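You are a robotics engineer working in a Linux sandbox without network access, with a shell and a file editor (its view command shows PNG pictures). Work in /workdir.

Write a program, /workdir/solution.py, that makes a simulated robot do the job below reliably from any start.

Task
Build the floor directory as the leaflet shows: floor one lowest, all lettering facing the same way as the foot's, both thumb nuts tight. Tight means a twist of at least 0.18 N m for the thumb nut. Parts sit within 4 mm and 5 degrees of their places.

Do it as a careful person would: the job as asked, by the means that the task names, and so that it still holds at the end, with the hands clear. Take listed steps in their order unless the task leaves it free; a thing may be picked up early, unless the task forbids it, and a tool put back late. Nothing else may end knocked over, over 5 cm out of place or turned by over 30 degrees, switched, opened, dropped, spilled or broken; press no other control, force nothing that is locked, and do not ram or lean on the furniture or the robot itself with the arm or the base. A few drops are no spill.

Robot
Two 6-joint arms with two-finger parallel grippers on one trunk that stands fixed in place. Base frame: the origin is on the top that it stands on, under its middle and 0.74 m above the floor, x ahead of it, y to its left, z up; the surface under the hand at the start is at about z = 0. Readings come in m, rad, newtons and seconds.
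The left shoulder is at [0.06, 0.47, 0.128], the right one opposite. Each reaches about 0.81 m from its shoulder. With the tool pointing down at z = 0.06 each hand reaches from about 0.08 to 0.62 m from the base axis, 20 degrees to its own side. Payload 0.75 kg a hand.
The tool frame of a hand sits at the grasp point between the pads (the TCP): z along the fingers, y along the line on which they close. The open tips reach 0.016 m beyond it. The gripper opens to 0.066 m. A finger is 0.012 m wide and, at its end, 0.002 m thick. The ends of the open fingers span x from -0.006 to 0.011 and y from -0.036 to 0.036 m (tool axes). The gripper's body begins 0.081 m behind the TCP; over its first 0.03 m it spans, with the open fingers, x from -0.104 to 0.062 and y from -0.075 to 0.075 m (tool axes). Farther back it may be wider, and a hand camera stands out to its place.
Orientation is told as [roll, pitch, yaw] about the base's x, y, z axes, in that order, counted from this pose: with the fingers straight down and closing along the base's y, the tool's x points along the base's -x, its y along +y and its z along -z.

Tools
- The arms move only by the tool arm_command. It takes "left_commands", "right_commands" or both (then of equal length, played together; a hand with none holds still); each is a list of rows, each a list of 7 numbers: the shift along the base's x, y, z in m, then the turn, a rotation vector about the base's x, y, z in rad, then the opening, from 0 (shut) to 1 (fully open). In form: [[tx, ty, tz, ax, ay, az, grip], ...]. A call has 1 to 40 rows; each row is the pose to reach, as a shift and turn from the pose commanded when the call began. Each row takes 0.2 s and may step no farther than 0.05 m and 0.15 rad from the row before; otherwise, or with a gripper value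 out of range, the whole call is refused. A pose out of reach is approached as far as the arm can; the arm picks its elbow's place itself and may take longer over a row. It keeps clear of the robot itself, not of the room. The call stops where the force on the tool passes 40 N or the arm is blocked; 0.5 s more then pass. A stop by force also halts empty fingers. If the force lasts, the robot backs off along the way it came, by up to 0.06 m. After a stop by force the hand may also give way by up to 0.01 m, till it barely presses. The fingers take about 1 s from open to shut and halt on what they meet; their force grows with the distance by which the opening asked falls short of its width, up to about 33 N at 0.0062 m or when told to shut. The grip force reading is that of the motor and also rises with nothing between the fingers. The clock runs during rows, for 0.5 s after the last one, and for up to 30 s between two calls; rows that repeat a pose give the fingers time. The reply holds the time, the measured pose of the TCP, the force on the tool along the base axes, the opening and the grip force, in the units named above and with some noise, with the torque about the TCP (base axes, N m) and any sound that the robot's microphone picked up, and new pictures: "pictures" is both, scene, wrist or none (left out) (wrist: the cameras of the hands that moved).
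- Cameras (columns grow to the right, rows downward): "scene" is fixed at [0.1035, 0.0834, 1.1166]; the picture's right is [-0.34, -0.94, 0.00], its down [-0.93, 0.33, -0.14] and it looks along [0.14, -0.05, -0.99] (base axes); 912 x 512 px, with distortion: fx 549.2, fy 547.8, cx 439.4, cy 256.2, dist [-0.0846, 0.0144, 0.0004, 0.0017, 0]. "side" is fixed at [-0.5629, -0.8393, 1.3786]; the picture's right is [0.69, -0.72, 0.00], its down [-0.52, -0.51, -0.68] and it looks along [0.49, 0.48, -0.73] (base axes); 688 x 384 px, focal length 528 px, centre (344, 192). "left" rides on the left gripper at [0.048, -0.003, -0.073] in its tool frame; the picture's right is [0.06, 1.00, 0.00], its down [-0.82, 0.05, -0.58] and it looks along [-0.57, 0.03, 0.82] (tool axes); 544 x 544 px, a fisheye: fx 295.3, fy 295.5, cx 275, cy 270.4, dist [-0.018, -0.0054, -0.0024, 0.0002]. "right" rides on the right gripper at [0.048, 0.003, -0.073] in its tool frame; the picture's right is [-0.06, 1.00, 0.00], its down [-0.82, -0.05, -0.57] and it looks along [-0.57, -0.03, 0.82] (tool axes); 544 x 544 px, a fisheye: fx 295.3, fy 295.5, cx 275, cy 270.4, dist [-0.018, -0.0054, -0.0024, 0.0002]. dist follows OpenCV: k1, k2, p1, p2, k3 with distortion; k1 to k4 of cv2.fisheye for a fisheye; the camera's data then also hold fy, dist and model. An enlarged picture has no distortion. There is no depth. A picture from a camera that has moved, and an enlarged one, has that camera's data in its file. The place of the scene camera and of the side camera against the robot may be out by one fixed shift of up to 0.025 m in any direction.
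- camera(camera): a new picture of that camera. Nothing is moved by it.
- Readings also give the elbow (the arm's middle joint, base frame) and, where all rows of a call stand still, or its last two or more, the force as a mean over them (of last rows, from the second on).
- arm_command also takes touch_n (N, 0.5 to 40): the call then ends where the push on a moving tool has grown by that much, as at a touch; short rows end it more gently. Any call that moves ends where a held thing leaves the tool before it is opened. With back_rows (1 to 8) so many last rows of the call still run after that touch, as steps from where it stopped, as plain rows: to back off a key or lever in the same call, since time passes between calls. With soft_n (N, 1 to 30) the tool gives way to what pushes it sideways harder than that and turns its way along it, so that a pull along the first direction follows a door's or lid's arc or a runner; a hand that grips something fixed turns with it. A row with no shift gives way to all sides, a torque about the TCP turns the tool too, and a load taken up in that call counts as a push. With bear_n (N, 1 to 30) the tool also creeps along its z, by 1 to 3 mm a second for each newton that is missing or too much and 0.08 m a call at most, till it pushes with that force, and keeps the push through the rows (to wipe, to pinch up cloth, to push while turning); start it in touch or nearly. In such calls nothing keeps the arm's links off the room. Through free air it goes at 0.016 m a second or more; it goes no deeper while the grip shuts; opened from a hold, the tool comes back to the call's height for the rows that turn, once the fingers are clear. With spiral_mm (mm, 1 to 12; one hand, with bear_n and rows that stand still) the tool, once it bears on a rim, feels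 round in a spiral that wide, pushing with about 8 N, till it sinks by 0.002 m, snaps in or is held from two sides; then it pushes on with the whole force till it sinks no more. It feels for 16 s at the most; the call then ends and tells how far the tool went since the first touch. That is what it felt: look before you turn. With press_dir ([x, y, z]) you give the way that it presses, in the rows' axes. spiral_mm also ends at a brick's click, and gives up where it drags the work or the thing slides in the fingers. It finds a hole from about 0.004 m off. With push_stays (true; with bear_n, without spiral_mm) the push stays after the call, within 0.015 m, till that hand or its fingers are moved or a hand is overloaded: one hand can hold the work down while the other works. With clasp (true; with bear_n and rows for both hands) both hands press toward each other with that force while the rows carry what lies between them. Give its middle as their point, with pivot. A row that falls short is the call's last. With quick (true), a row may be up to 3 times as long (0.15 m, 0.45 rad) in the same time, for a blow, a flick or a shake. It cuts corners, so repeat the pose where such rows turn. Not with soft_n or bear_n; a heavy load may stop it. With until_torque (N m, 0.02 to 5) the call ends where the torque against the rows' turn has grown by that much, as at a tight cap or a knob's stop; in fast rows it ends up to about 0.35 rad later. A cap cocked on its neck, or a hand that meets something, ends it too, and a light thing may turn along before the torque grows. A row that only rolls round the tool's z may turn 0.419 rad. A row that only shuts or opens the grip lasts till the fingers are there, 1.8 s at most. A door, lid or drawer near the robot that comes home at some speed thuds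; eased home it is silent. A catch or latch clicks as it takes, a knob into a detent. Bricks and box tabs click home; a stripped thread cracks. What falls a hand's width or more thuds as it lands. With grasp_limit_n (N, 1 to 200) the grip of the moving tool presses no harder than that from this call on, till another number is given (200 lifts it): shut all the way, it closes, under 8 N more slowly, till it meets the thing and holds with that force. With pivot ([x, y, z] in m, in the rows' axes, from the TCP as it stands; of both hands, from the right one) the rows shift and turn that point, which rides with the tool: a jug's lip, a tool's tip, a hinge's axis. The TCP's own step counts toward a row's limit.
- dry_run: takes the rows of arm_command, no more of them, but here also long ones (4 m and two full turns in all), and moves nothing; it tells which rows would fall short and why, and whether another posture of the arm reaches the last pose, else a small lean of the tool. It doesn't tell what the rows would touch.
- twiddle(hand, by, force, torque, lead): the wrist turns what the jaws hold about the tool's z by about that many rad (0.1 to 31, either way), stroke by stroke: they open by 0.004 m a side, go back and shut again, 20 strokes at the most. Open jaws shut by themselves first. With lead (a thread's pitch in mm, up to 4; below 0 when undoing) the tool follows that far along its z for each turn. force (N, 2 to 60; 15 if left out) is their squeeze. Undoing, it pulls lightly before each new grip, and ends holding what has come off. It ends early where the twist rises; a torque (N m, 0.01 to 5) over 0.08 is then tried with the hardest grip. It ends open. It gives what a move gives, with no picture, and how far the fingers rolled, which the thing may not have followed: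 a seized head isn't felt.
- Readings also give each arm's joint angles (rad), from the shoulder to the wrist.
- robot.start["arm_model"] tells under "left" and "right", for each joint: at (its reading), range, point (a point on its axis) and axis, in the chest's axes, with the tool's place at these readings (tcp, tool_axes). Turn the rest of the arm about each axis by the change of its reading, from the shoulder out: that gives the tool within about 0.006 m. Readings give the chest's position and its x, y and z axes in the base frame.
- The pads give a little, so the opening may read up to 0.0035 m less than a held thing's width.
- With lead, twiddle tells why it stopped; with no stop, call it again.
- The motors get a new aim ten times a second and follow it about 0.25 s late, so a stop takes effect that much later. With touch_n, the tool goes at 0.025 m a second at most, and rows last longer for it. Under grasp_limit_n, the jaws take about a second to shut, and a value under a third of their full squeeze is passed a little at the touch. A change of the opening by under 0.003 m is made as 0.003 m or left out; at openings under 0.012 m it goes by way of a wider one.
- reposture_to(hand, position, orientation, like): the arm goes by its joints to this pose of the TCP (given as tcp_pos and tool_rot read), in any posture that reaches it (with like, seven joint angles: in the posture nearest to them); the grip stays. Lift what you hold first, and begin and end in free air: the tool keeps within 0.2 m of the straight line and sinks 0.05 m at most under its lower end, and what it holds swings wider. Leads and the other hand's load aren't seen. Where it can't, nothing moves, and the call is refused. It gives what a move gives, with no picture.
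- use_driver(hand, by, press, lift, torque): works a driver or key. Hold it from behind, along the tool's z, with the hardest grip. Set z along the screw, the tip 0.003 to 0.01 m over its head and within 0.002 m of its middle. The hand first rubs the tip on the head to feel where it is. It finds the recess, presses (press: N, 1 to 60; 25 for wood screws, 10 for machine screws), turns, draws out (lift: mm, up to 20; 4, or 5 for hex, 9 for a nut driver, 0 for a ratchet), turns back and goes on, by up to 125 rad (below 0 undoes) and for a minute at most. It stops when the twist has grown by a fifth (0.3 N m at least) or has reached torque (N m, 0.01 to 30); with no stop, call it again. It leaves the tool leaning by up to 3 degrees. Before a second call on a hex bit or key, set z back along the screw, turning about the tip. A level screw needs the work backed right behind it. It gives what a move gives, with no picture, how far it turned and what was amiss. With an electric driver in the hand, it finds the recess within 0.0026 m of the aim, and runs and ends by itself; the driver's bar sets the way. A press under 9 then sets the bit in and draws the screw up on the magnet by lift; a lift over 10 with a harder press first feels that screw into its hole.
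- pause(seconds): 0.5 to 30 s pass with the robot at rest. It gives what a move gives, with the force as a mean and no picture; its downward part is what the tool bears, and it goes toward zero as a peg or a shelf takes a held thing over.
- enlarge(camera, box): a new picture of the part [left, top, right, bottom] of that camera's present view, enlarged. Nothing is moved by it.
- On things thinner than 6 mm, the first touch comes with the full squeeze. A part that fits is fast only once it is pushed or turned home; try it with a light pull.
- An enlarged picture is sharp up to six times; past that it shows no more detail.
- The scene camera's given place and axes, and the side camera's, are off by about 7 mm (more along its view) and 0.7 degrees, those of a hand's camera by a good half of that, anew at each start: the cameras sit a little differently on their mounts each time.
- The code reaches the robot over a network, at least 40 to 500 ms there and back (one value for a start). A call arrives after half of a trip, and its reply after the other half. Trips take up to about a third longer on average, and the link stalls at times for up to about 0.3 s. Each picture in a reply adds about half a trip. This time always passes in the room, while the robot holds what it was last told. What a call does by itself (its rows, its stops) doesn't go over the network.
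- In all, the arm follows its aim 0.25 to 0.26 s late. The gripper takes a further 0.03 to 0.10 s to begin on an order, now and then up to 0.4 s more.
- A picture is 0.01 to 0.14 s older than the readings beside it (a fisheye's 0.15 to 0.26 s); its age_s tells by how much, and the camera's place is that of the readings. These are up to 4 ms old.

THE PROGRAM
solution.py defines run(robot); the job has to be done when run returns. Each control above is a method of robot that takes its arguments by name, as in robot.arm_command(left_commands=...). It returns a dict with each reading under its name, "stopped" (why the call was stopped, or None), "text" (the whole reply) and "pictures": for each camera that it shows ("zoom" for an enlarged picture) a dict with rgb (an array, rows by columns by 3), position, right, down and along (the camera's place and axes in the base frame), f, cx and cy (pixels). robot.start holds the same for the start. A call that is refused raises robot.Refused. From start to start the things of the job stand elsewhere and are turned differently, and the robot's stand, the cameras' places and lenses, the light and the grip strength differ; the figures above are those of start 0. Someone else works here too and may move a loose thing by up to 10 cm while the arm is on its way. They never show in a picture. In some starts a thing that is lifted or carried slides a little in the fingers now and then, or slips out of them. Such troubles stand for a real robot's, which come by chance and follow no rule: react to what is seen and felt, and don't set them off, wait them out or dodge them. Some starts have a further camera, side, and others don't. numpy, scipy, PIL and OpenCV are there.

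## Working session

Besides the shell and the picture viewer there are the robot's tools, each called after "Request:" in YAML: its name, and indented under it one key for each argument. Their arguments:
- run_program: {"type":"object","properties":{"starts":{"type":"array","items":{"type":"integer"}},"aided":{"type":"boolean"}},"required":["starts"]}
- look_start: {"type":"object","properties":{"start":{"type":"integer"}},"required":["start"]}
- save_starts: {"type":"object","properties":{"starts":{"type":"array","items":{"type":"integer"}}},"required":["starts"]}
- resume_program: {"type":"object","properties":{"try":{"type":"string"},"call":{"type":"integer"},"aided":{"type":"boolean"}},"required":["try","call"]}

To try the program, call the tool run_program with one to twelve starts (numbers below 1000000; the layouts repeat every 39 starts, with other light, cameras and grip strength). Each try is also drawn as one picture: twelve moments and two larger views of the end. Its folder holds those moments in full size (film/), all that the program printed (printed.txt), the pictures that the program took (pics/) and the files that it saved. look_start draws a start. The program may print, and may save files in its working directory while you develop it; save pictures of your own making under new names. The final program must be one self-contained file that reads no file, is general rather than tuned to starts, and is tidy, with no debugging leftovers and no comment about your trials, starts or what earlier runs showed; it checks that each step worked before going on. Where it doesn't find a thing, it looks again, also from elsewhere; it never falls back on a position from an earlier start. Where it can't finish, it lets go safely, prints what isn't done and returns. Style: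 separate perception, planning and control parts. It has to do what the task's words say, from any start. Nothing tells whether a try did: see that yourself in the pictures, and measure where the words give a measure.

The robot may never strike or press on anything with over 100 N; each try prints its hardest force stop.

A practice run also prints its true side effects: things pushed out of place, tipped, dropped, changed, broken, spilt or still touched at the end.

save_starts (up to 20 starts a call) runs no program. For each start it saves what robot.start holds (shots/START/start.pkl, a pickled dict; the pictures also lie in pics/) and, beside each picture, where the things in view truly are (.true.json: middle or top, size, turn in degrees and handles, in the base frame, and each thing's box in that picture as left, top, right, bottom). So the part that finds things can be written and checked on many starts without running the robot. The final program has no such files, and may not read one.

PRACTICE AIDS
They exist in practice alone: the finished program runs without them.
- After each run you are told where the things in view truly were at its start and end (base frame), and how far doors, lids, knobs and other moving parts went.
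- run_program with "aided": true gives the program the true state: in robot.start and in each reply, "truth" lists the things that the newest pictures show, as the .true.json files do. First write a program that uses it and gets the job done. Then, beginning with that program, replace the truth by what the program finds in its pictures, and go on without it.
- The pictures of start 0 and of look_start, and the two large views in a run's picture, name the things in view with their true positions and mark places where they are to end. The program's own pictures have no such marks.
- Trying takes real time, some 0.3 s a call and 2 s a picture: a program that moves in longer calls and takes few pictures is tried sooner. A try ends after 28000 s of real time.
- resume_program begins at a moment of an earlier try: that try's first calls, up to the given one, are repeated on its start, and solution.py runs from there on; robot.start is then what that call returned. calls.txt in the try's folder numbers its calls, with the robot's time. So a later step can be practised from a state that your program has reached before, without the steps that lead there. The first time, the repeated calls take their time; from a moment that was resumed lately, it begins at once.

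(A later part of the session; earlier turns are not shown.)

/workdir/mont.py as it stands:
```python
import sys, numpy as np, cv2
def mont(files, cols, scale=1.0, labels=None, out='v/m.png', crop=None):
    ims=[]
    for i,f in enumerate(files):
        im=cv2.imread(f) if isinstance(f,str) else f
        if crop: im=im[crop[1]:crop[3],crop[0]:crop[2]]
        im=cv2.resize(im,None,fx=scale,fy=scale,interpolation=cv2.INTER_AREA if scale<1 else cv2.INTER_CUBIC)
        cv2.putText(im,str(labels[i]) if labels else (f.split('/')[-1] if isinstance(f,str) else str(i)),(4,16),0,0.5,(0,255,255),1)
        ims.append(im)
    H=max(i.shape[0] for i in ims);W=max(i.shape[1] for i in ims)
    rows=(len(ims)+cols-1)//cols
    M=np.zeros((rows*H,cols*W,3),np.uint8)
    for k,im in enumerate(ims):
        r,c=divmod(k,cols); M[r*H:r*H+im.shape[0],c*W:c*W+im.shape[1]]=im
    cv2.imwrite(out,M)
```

View /workdir/v/a.png

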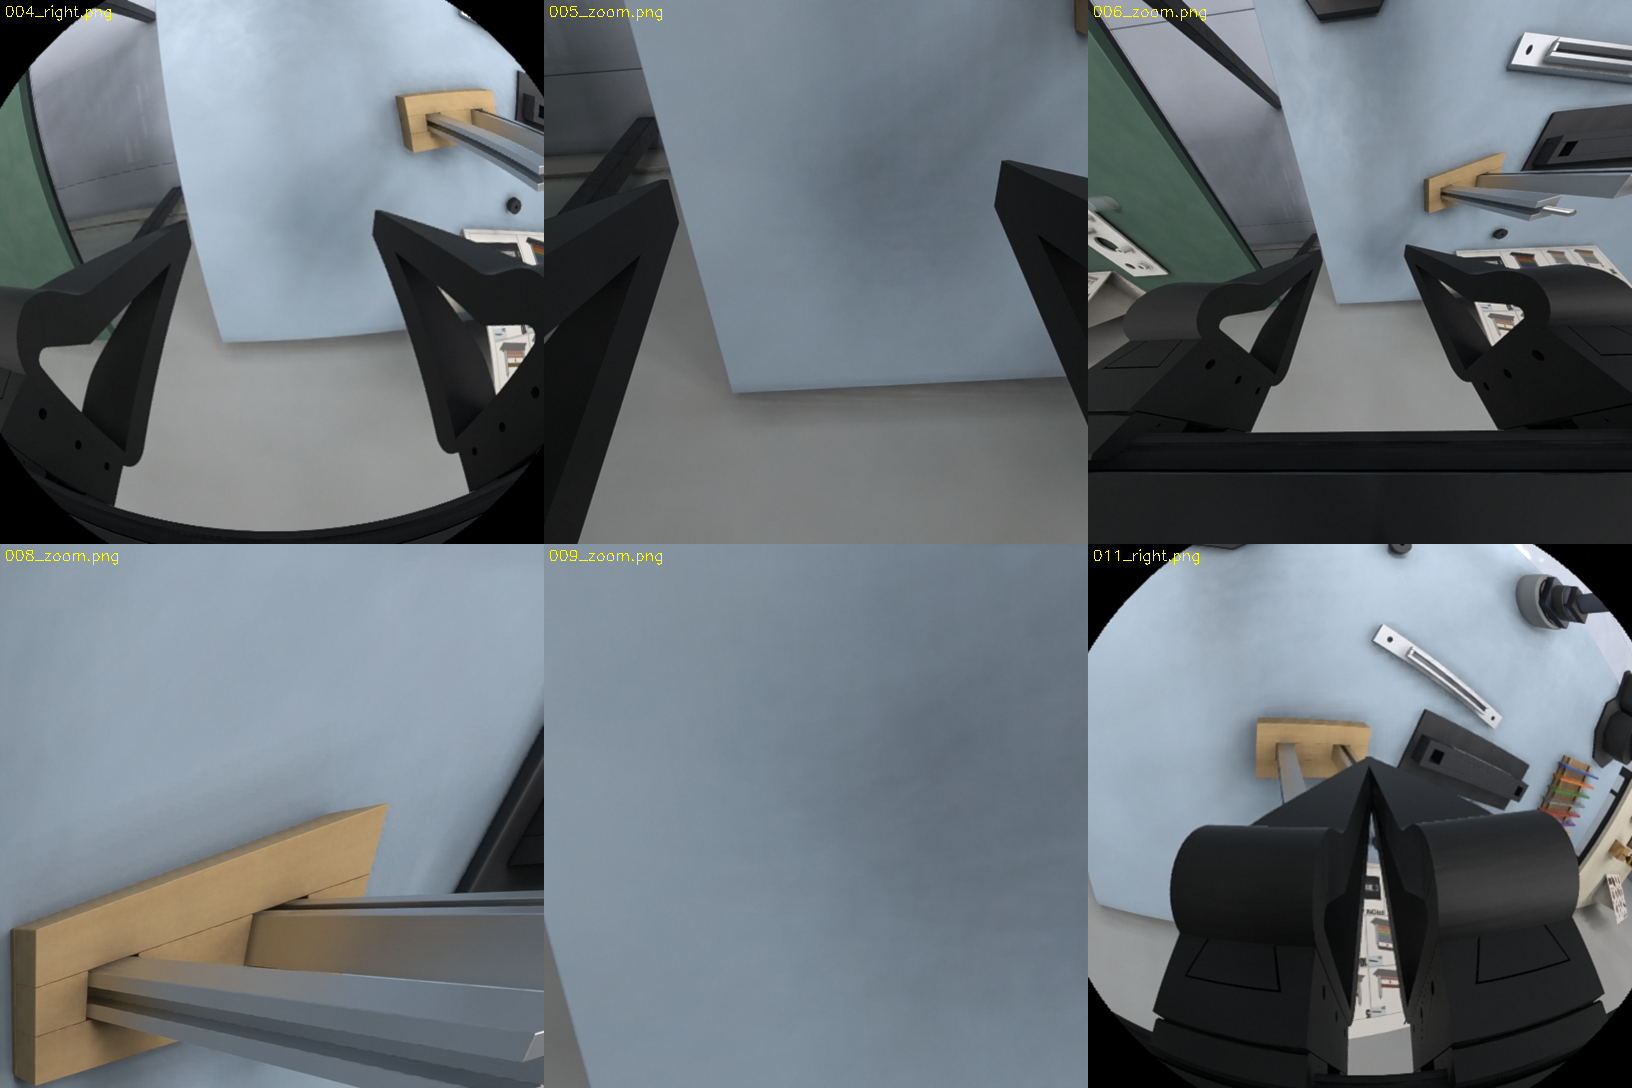

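View /workdir/runs/004_start0/film.png

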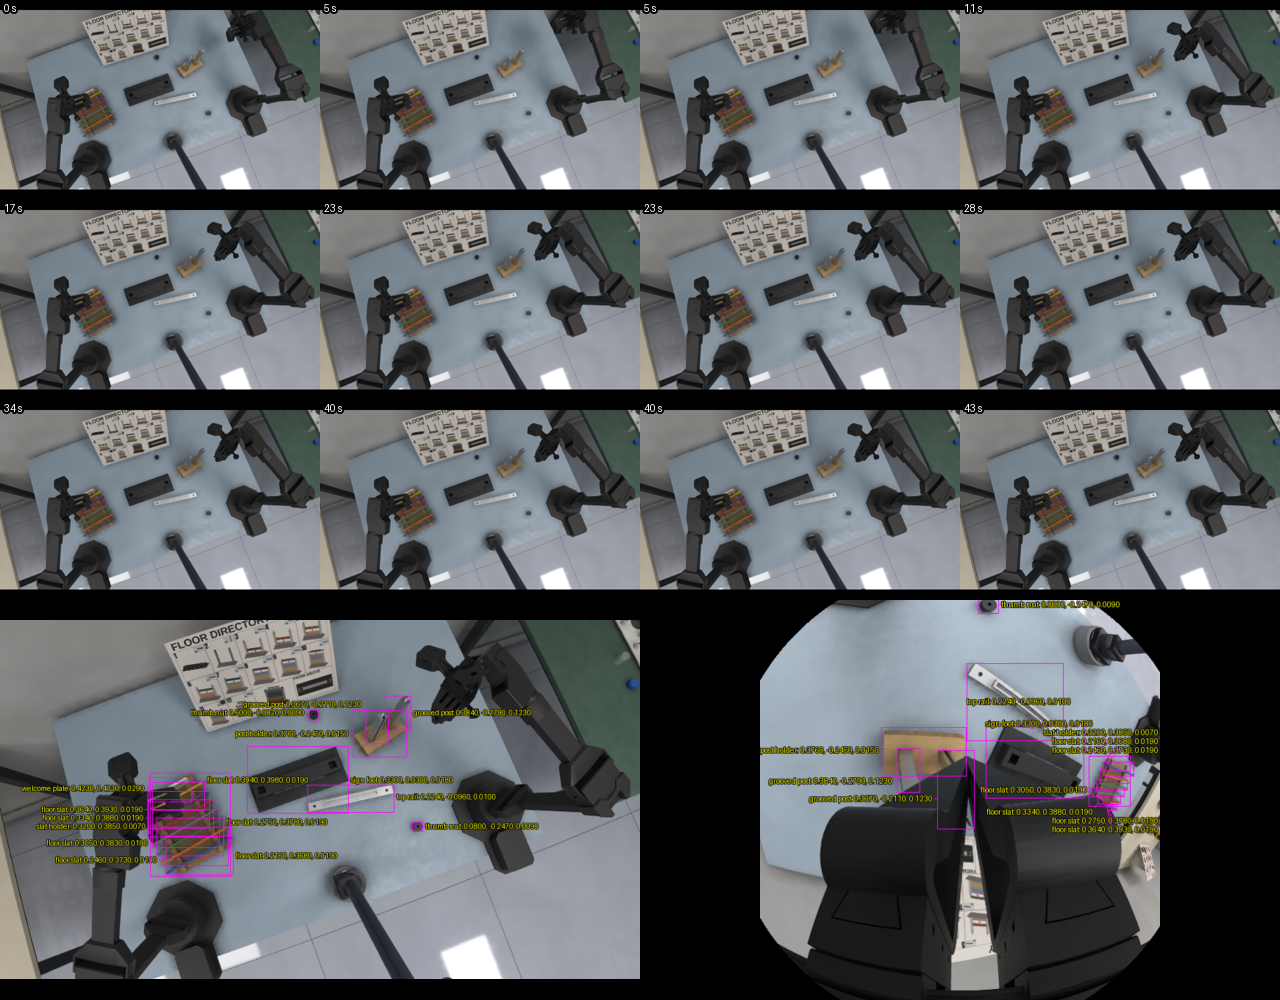

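```bash
cd /workdir; mkdir -p dev exp; cat > dev/base.py <<'E'
import numpy as np, cv2, time, pickle
from scipy.spatial.transform import Rotation
D=np.pi/180
def rv(v): return Rotation.from_rotvec(np.asarray(v,float)).as_matrix()
def lg(R): return Rotation.from_matrix(R).as_rotvec()
def Rx(a): return rv([a,0,0])
def Ry(a): return rv([0,a,0])
def Rz(a): return rv([0,0,a])
def pose(R=None,p=(0,0,0)):
    T=np.eye(4)
    if R is not None: T[:3,:3]=R
    T[:3,3]=p; return T
inv=np.linalg.inv
R0=np.diag([-1.,1,-1])
def unit(v): v=np.asarray(v,float); return v/np.linalg.norm(v)
def from_rpy(r): return Rz(r[2])@Ry(r[1])@Rx(r[0])@R0
def to_rpy(R): return Rotation.from_matrix(R@R0.T).as_euler('xyz')
SH={'left':np.array([0.06,0.47,0.1279]),'right':np.array([0.06,-0.47,0.1279])}
SG={'left':np.array([-1,1,1,-1,1,-1.]),'right':np.ones(6)}
LO=np.array([-3.054,-1.815,0.035,-3.054,-1.832,-3.054]);HI=np.array([3.054,1.2217,3.106,3.054,2.199,3.054])
LT=0.1997
def fk(h,q):
    R1=Rz(q[0]); e=SH[h]+R1@Ry(q[1])@[0.06,0,0.3]; R3=R1@Ry(q[1]+q[2]); w=e+0.3*R3[:,2]
    R=R3@Rz(q[3])@Ry(q[4])@Rz(q[5]); return pose(R,w+LT*R[:,2])
def ik(h,T,near=None):
    w=T[:3,3]-LT*T[:3,2]-SH[h]; r=np.hypot(w[0],w[1]); d=np.linalg.norm(w); a=np.hypot(.06,.3); b=.3
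    if d>a+b: return None
    q1=np.arctan2(w[1],w[0]); up=np.arctan2(r,w[2])-np.arccos((a*a+d*d-b*b)/(2*a*d)); off=np.arctan2(.06,.3)
    q2=up-off; q3=np.pi-np.arccos((a*a+b*b-d*d)/(2*a*b))+off
    M=(Rz(q1)@Ry(q2+q3)).T@T[:3,:3]
    q5=np.arccos(np.clip(M[2,2],-1,1)); q4=np.arctan2(M[1,2],M[0,2]); q6=np.arctan2(M[2,1],-M[2,0])
    wr=lambda x:(x+np.pi)%(2*np.pi)-np.pi
    c=[np.array([q1,q2,q3,q4,q5,q6]),np.array([q1,q2,q3,wr(q4+np.pi),-q5,wr(q6+np.pi)])]
    if near is None: return c[0]
    return min(c,key=lambda q:np.abs(q-near).sum())
def ok(q): return q is not None and (q>LO+.03).all() and (q<HI-.03).all()
class Rob:
    def __init__(s,robot):
        s.r=robot; s.log=[]; s.pics=[]; s.upd(robot.start); s.cmd={h:s.T[h].copy() for h in SH}; s.grip={h:1.0 for h in SH}
    def upd(s,r):
        if not hasattr(s,'T'): s.T={};s.q={};s.F={};s.gap={};s.tq={}
        s.last=r
        for h in SH:
            if h+'_tcp_pos' in r:
                s.T[h]=pose(from_rpy(r[h+'_tool_rot']),r[h+'_tcp_pos']); s.q[h]=np.delete(r[h+'_joint angles'],2)*SG[h]
                s.F[h]=np.array(r[h+'_ft_force']); s.gap[h]=r[h+'_finger_gap']; s.tq[h]=np.array(r[h+'_wrist_torque'])
        if r.get('stopped'): print('STOP',r['stopped'])
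        if hasattr(s,'cmd'): s.log.append(dict(t=r.get('time_s'),cmd={h:s.cmd[h].copy() for h in SH},T=dict(s.T),q=dict(s.q),F=dict(s.F),tq=dict(s.tq),gap=dict(s.gap)))
        return r
    def rows(s,h,Ts,grip=None,**kw):
        if grip is not None: s.grip[h]=grip
        C=s.cmd[h]
        rows=[[*map(float,T[:3,3]-C[:3,3]),*map(float,lg(T[:3,:3]@C[:3,:3].T)),float(s.grip[h])] for T in Ts]
        s.cmd[h]=Ts[-1].copy()
        return s.upd(s.r.arm_command(**{h+'_commands':rows},**kw))
    def line(s,h,T,step=0.03,astep=0.1,grip=None,hold=0,**kw):
        C=s.cmd[h]; d=T[:3,3]-C[:3,3]; a=lg(T[:3,:3]@C[:3,:3].T)
        n=int(max(1,np.ceil(np.linalg.norm(d)/step),np.ceil(np.linalg.norm(a)/astep)))
        Ts=[pose(rv(a*k/n)@C[:3,:3],C[:3,3]+d*k/n) for k in range(1,n+1)]+[T]*hold
        for k in range(0,len(Ts),40): r=s.rows(h,Ts[k:k+40],grip,**kw)
        return r
    def joint(s,h,T,grip=None):
        q0=ik(h,s.cmd[h],s.q[h]); q1=ik(h,T,q0)
        assert ok(q1),(q1,T)
        n=1
        while True:
            Ts=[fk(h,q0+(q1-q0)*k/n) for k in range(n+1)]
            if all(np.linalg.norm(a[:3,3]-b[:3,3])<.04 and np.linalg.norm(lg(a[:3,:3].T@b[:3,:3]))<.14 for a,b in zip(Ts,Ts[1:])): break
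            n+=1
        Ts=Ts[1:]
        for k in range(0,len(Ts),20): r=s.rows(h,Ts[k:k+20],grip)
        return r
    def setgrip(s,h,g,**kw): return s.rows(h,[s.cmd[h]],g,**kw)
    def keep(s,tag,cam,p):
        p=dict(p); p.update(tag=tag,cam=cam,T=dict(s.T),q=dict(s.q),gap=dict(s.gap),cmd=dict(s.cmd)); s.pics.append(p); return p
    def pic(s,cam,tag=''):
        p=s.keep(tag,cam,s.r.camera(camera=cam)['pictures'][cam]); return p
    def zoom(s,cam,box,tag=''):
        return s.keep(tag,cam,s.r.enlarge(camera=cam,box=[int(b) for b in box])['pictures']['zoom'])
    def campose(s,cam):
        p=s.r.start['pictures'][cam]; C=cpose(p)
        if cam in SH:
            st=s.r.start; return s.T[cam]@inv(pose(from_rpy(st[cam+'_tool_rot']),st[cam+'_tcp_pos']))@C
        return C
    def zoomat(s,cam,P,half,tag=''):
        p=s.r.start['pictures'][cam]; u=project(p,np.array([P],float),s.campose(cam))[0]; H,W=p['rgb'].shape[:2]; hw=half*W/H
        u=np.clip(u,[hw,half],[W-hw,H-half])
        return s.zoom(cam,[u[0]-hw,u[1]-half,u[0]+hw,u[1]+half],tag)
    def save(s): pickle.dump(dict(log=s.log,pics=s.pics,start=s.r.start),open('data.pkl','wb'))
def cpose(p):
    R=np.array([p['right'],p['down'],p['along']]).T; U,_,V=np.linalg.svd(R); return pose(U@V,p['position'])
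def project(p,P,C=None):
    C=cpose(p) if C is None else C
    X=(P-C[:3,3])@C[:3,:3]; f=np.array([p['f'],p.get('fy',p['f'])]); c=np.array([p['cx'],p['cy']])
    if p.get('model')=='fisheye':
        r=np.hypot(X[:,0],X[:,1])+1e-12; t=np.arctan2(r,X[:,2]); k=p['dist']; t2=t*t
        return X[:,:2]*(t*(1+t2*(k[0]+t2*(k[1]+t2*(k[2]+t2*k[3]))))/r)[:,None]*f+c
    x=X[:,:2]/X[:,2:]
    if 'dist' in p:
        k1,k2,p1,p2,k3=p['dist']; r2=(x*x).sum(1); a,b=x.T
        x=x*(1+r2*(k1+r2*(k2+r2*k3)))[:,None]+np.c_[2*p1*a*b+p2*(r2+2*a*a),p1*(r2+2*b*b)+2*p2*a*b]
    return x*f+c
def down(p,yaw=0,tilt=0):
    "tool at p; yaw about z; tilt>0 leans the fingers toward the side away from the camera"
    return pose(Rz(yaw)@Ry(-tilt)@R0,p)
E
cat > mk.sh <<'E'
#!/bin/bash
cat dev/base.py "$@" > solution.py
E
chmod +x mk.sh
cat > exp/e1.py <<'E'
def run(robot):
    b=Rob(robot)
    # gripper profile under the scene camera
    b.line('right',down([0.36,-0.47,0.33]))
    T=pose(np.array([[1,0,0],[0,0,1.],[0,-1,0]])@np.eye(3),[0.25,0.0,0.40])
    T=pose(np.array([[-1,0,0],[0,0,1.],[0,1,0]]),[0.25,0.0,0.42])
    print(ik('right',T))
    b.joint('right',T); b.zoomat('scene',T[:3,3]-0.12*T[:3,2],130,'profxz'); b.zoomat('side',T[:3,3]-0.12*T[:3,2],60,'side')
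    b.zoomat('scene',T[:3,3]-0.04*T[:3,2],50,'profxz2')
    T2=T@pose(Rz(np.pi/2)); print(ik('right',T2))
    if not ok(ik('right',T2)): T2=T@pose(Rz(-np.pi/2))
    b.joint('right',T2); b.zoomat('scene',T[:3,3]-0.12*T[:3,2],130,'profyz'); b.zoomat('scene',T[:3,3]-0.04*T[:3,2],50,'profyz2')
    b.setgrip('right',0.09); b.zoomat('scene',T[:3,3]-0.04*T[:3,2],50,'profyz3'); b.setgrip('right',1)
    # post tops
    b.joint('right',down([0.30,-0.30,0.33]))
    for k,(p,yaw,tilt) in enumerate([([0.40,-0.245,0.275],0,0),([0.375,-0.30,0.265],1.4,0.3),([0.34,-0.245,0.265],0,0.4)]):
        b.line('right',down(p,yaw,tilt)); b.pic('right',f'posts{k}')
        b.zoomat('right',[0.367,-0.211,0.225],60,f'A{k}'); b.zoomat('right',[0.384,-0.279,0.225],60,f'B{k}')
    b.line('right',down([0.22,-0.245,0.29],0.5,0.0))
    # rail and socket
    for k,(p,yaw,tilt) in enumerate([([0.22,-0.13,0.07],0,0),([0.215,-0.2,0.05],0.8,0.0),([0.235,-0.10,0.05],0.3,0.3)]):
        b.line('right',down(p,yaw,tilt)); b.pic('right',f'rail{k}')
        b.zoomat('right',[0.211,-0.195,0.01],60,f'railend{k}'); b.zoomat('right',[0.33,-0.08,0.036],60,f'sock{k}')
    b.line('right',down([0.33,-0.07,0.08],1.2,0.2)); b.pic('right','sockclose');b.zoomat('right',[0.33,-0.08,0.036],70,f'sock')
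    b.line('right',down([0.2,-0.15,0.1],0.5,0.0)); b.line('right',down([0.10,-0.247,0.04],0.5,0.0)); b.pic('right','nut');b.zoomat('right',[0.08,-0.247,0.01],70,f'nut')
    b.line('right',down([0.15,-0.25,0.3],0.5,0.0))
    for k,(p,yaw,tilt) in enumerate([([0.26,0.375,0.09],0,0),([0.33,0.39,0.08],-1.4,0.0),([0.32,0.33,0.07],-1.4,0.5)]):
        b.line('left',down(p,yaw,tilt)); b.pic('left',f'rack{k}')
        b.zoomat('left',[0.26,0.32,0.02],70,f'rackz{k}')
    b.line('left',down([0.3,0.45,0.3],0,0)); 
    b.zoomat('scene',[0.33,0.03,0.02],55,'foot'); b.zoomat('scene',[0.224,-0.096,0.01],45,'rail'); b.zoomat('scene',[0.32,0.385,0.01],80,'rack'); b.zoomat('scene',[0.376,-0.245,0.1],50,'holder')
    b.zoomat('side',[0.33,0.03,0.02],35,'foot');b.zoomat('side',[0.376,-0.245,0.12],45,'holder')
    b.save()
E
./mk.sh exp/e1.py
```

```text
(no output)
```

Request:
run_program:
  starts: [0]

```text
start 0: the program ran to its end; ended at 86 s after 61 calls; force stops 0; side effects: none; picture: runs/005_start0/film.png
truly, at the start (base frame, m): grooved post middle [0.367, -0.211, 0.123], turned -166.0 degrees; grooved post middle [0.384, -0.279, 0.123], turned -76.0 degrees; top rail middle [0.224, -0.096, 0.01], turned -97.0 degrees; floor slat middle [0.334, 0.388, 0.019], turned -80.0 degrees; floor slat middle [0.246, 0.373, 0.019], turned -80.0 degrees; floor slat middle [0.394, 0.398, 0.019], turned -80.0 degrees; floor slat middle [0.275, 0.378, 0.019], turned -80.0 degrees; floor slat middle [0.216, 0.368, 0.019], turned -80.0 degrees; floor slat middle [0.364, 0.393, 0.019], turned -80.0 degrees; floor slat middle [0.305, 0.383, 0.019], turned -80.0 degrees; welcome plate middle [0.423, 0.403, 0.029], turned -80.0 degrees; thumb nut middle [0.5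, -0.082, 0.009], turned -103.0 degrees; thumb nut middle [0.08, -0.247, 0.009], turned 61.0 degrees; post holder middle [0.376, -0.245, 0.015], turned -76.0 degrees; slat holder middle [0.32, 0.385, 0.007], turned -80.0 degrees; sign foot middle [0.33, 0.03, 0.018], turned -90.0 degrees
truly, at the end (base frame, m): grooved post middle [0.367, -0.211, 0.123], turned -166.0 degrees; grooved post middle [0.384, -0.279, 0.123], turned -76.0 degrees; top rail middle [0.224, -0.096, 0.01], turned -97.0 degrees; floor slat middle [0.334, 0.388, 0.019], turned -80.0 degrees; floor slat middle [0.246, 0.373, 0.019], turned -80.0 degrees; floor slat middle [0.394, 0.398, 0.019], turned -80.0 degrees; floor slat middle [0.275, 0.378, 0.019], turned -80.0 degrees; floor slat middle [0.216, 0.368, 0.019], turned -80.0 degrees; floor slat middle [0.364, 0.393, 0.019], turned -80.0 degrees; floor slat middle [0.305, 0.383, 0.019], turned -80.0 degrees; welcome plate middle [0.423, 0.403, 0.029], turned -80.0 degrees; thumb nut middle [0.5, -0.082, 0.009], turned -103.0 degrees; thumb nut middle [0.08, -0.247, 0.009], turned 61.0 degrees; slat holder middle [0.32, 0.385, 0.007], turned -80.0 degrees; post holder middle [0.376, -0.245, 0.015], turned -76.0 degrees; sign foot middle [0.33, 0.03, 0.018], turned -90.0 degrees
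[ 0.95811153 -0.09704716  1.70886192  1.62906804  0.61388041 -0.07124745]
[ 0.95811153 -0.09704716  1.70886192  1.62906804  0.61388041  1.49954888]
```

```bash
cd /workdir; cat > dev/view.py <<'E'
import sys; sys.path[:0]=['/workdir','/workdir/dev']
from base import *
from mont import mont
import glob
def load(run): return pickle.load(open(glob.glob(f'/workdir/runs/{run:03d}_*')[0]+'/data.pkl','rb'))
def show(ps,cols=3,scale=1,out='v/a.png'):
    mont([np.ascontiguousarray(p['rgb'][...,::-1]) for p in ps],cols,scale,[p['tag'] for p in ps],out)
E
python3 -c "
from dev.view import *
d=load(5); P=d['pics']
print([(i,p['tag']) for i,p in enumerate(P)])
show([P[i] for i in (0,2,3,4,5,1)],2,0.9)
show(P[6:15],3,1,'v/b.png')
"
```

```text
[(0, 'profxz'), (1, 'side'), (2, 'profxz2'), (3, 'profyz'), (4, 'profyz2'), (5, 'profyz3'), (6, 'posts0'), (7, 'A0'), (8, 'B0'), (9, 'posts1'), (10, 'A1'), (11, 'B1'), (12, 'posts2'), (13, 'A2'), (14, 'B2'), (15, 'rail0'), (16, 'railend0'), (17, 'sock0'), (18, 'rail1'), (19, 'railend1'), (20, 'sock1'), (21, 'rail2'), (22, 'railend2'), (23, 'sock2'), (24, 'sockclose'), (25, 'sock'), (26, 'nut'), (27, 'nut'), (28, 'rack0'), (29, 'rackz0'), (30, 'rack1'), (31, 'rackz1'), (32, 'rack2'), (33, 'rackz2'), (34, 'foot'), (35, 'rail'), (36, 'rack'), (37, 'holder'), (38, 'foot'), (39, 'holder')]
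```

View /workdir/v/a.png

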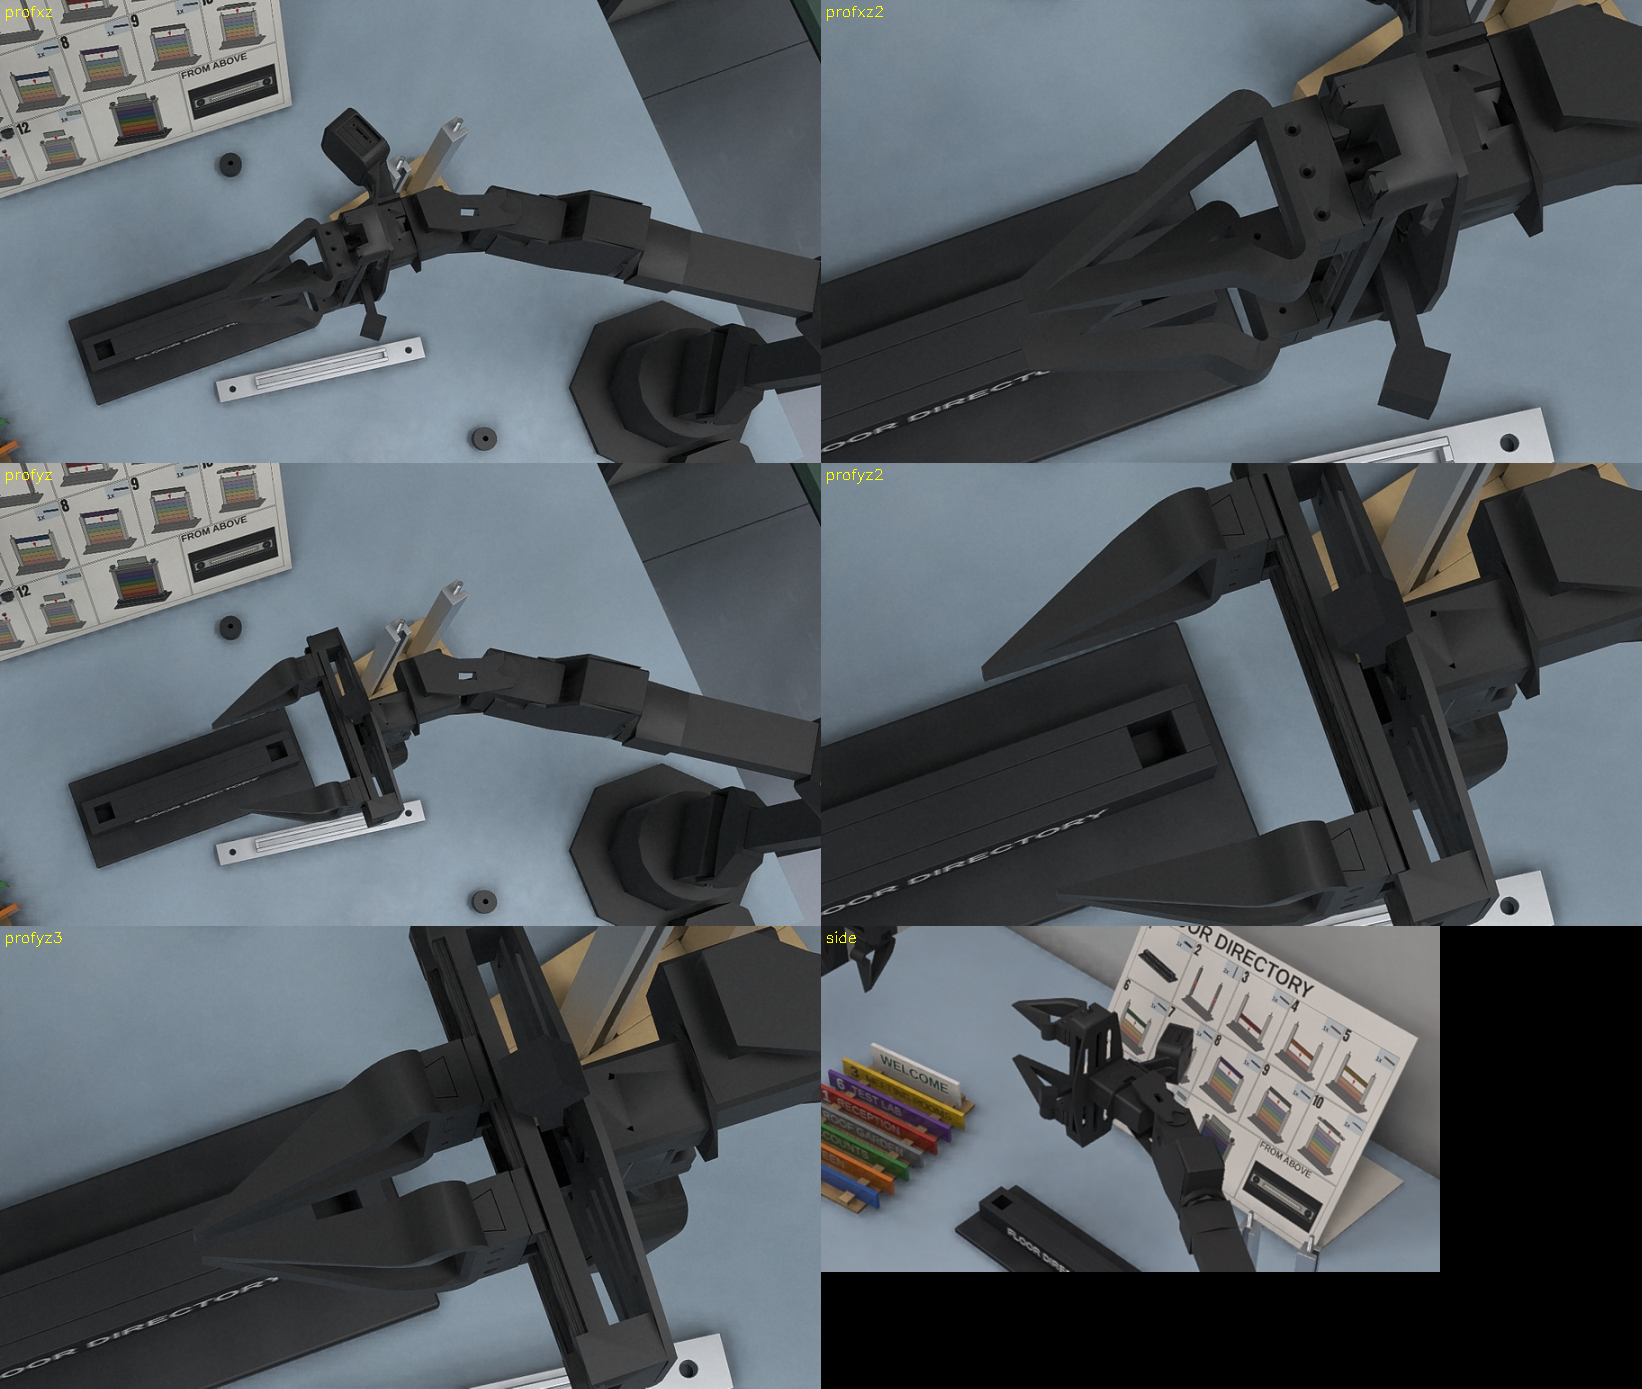

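View /workdir/v/b.png

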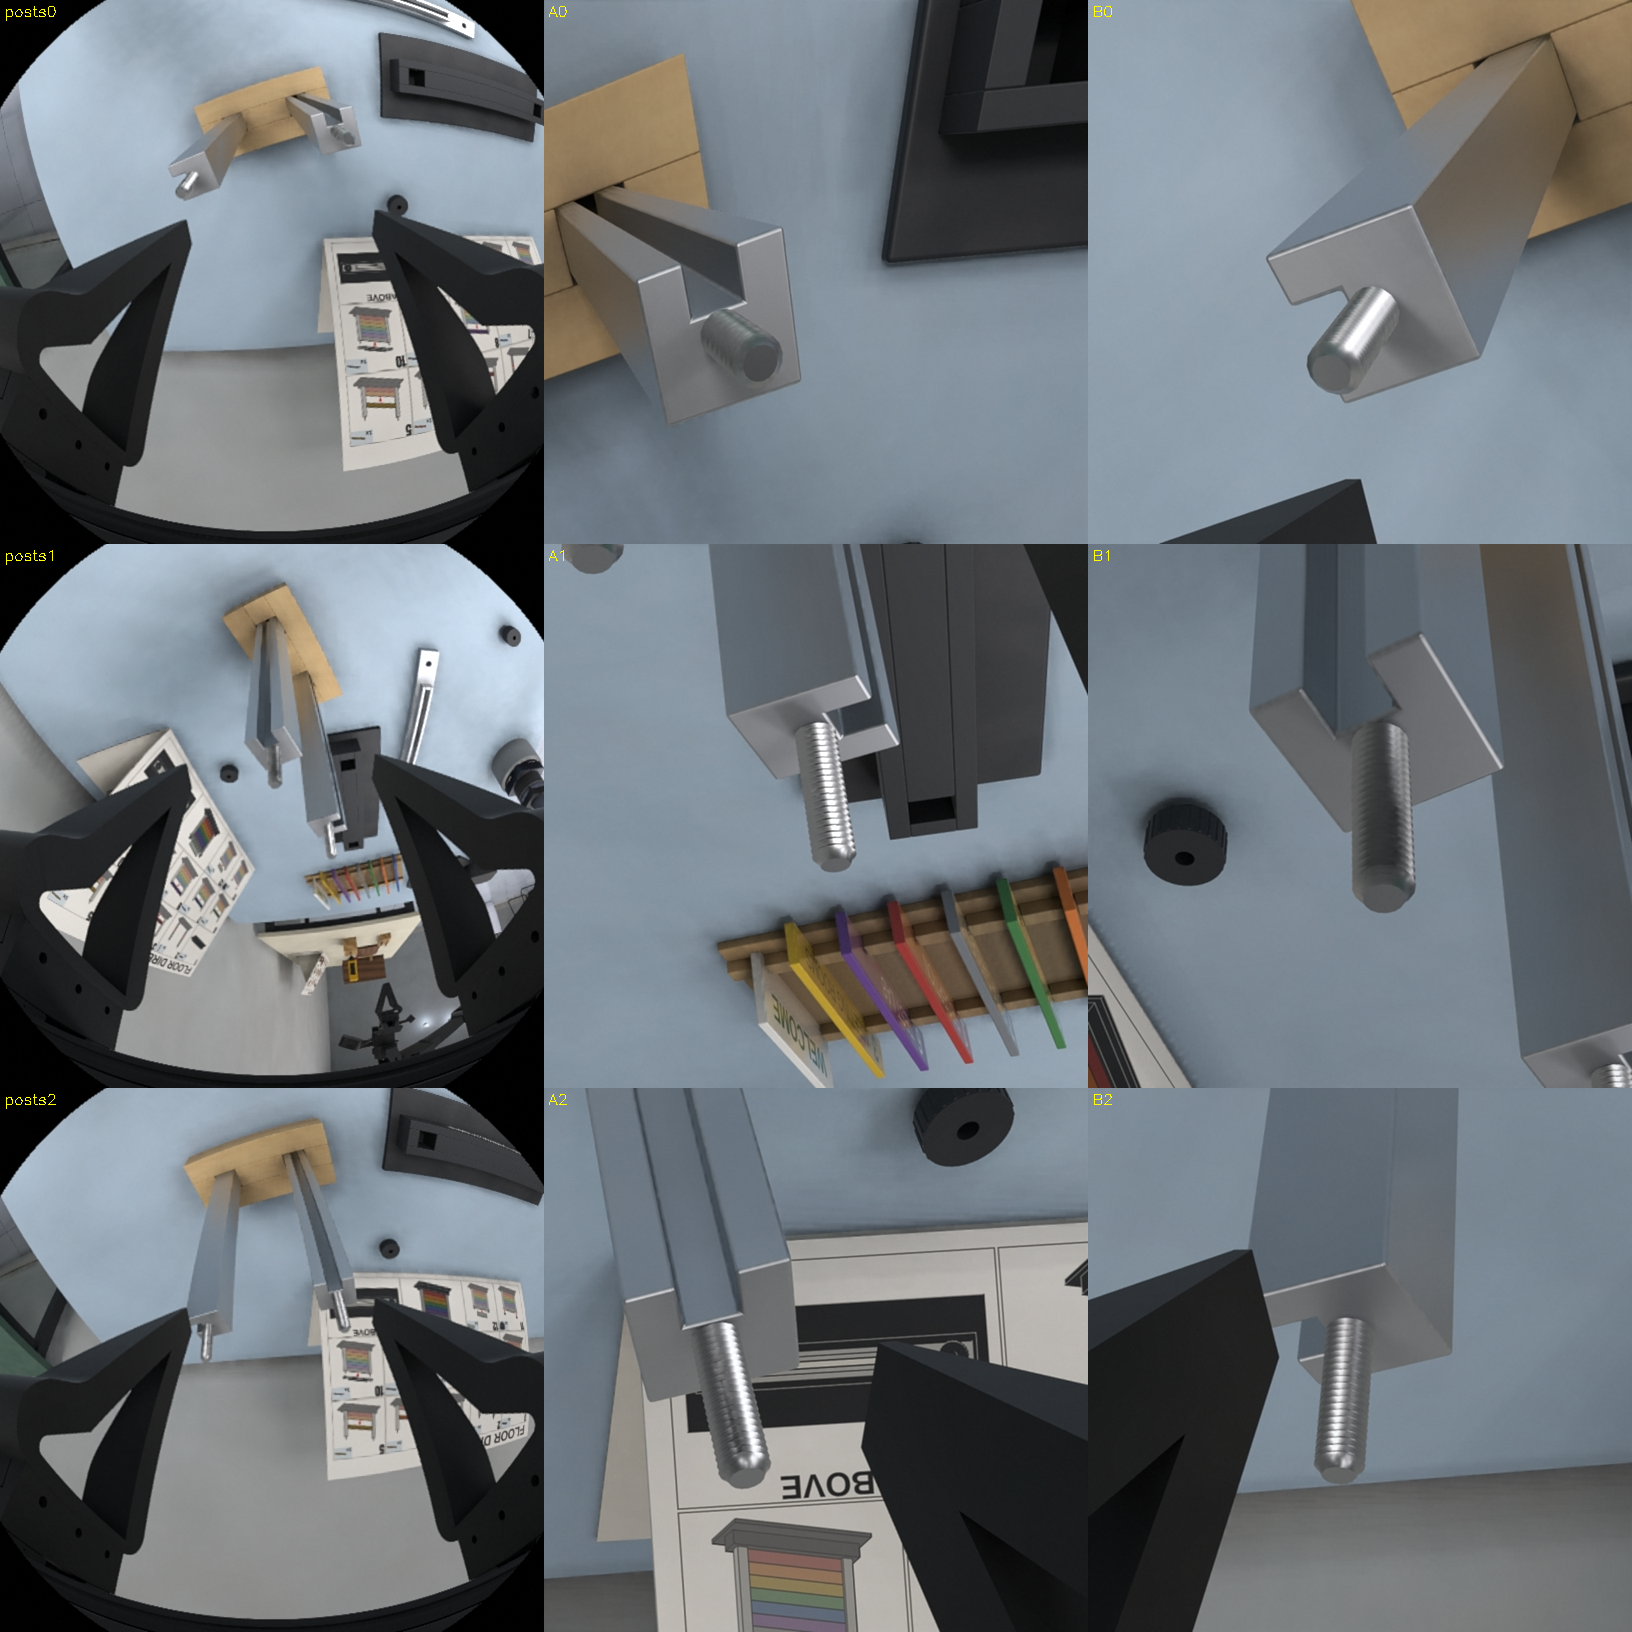

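```bash
cd /workdir; python3 -c "
from dev.view import *
d=load(5); P=d['pics']
show([P[i] for i in (18,19,22,21,24,25,27,29,33)],3,1)
"
```

```text
(no output)
```

View /workdir/v/a.png

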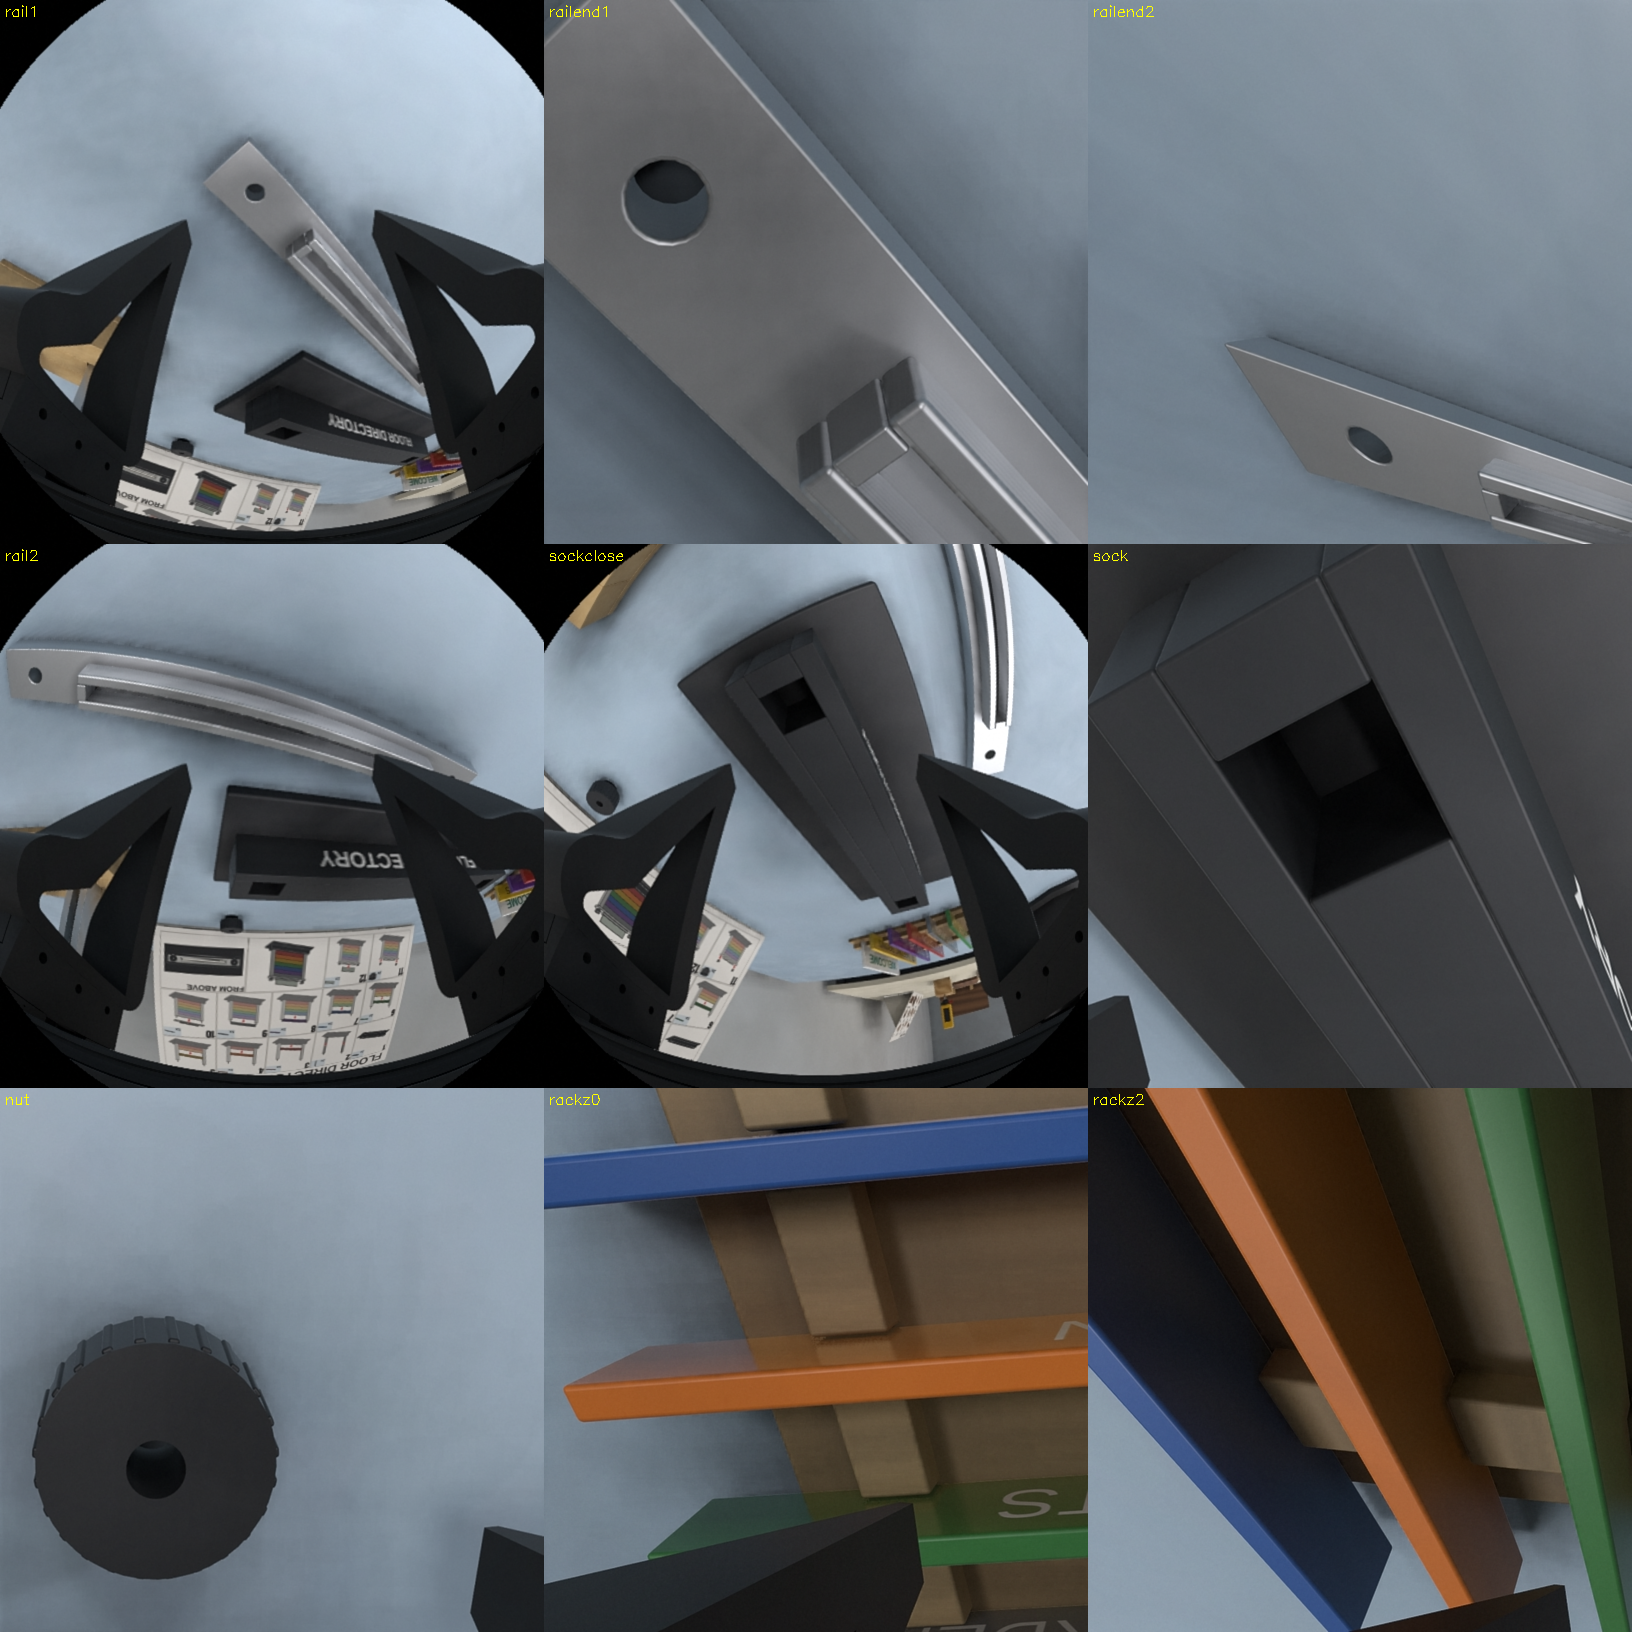

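```bash
cd /workdir; cat >> dev/view.py <<'E'
def rect(p,T,xr,yr,res,C=None):
    xs=np.arange(xr[0],xr[1],res); ys=np.arange(yr[1],yr[0],-res)
    X,Y=np.meshgrid(xs,ys); P=np.c_[X.ravel(),Y.ravel(),0*X.ravel()]@T[:3,:3].T+T[:3,3]
    u=project(p,P,C).astype(np.float32).reshape(*X.shape,2)
    im=cv2.remap(p['rgb'],u[...,0],u[...,1],cv2.INTER_CUBIC)[...,::-1].copy()
    return im
def ticks(im,xr,yr,res,step=0.01):
    for x in np.arange(np.ceil(xr[0]/step)*step,xr[1],step):
        c=int(round((x-xr[0])/res)); cv2.line(im,(c,0),(c,8),(0,255,255),1); cv2.putText(im,f'{x*1000:.0f}',(c-10,20),0,0.33,(0,255,255),1)
    for y in np.arange(np.ceil(yr[0]/step)*step,yr[1],step):
        r=int(round((yr[1]-y)/res)); cv2.line(im,(0,r),(8,r),(0,255,255),1); cv2.putText(im,f'{y*1000:.0f}',(10,r+4),0,0.33,(0,255,255),1)
    return im
E
python3 -c "
from dev.view import *
d=load(5); P=d['pics']
res=0.00025
o=[]
for p,T,yr,g in [(P[34],pose(Rz(-90*D),[0.33,0.03,0.036]),(-.07,.07),0.6),(P[35],pose(Rz(-97*D),[0.224,-0.096,0.015]),(-.03,.03),1),(P[36],pose(Rz(-80*D),[0.32,0.385,0.014]),(-.14,.14),1)]:
    im=rect(p,T,(-.16,.16),yr,res); im=(255*(im/255)**g).astype(np.uint8); o.append(ticks(im,(-.16,.16),yr,res))
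cv2.imwrite('v/a.png',np.vstack(o))
"
```

```text
(no output)
```

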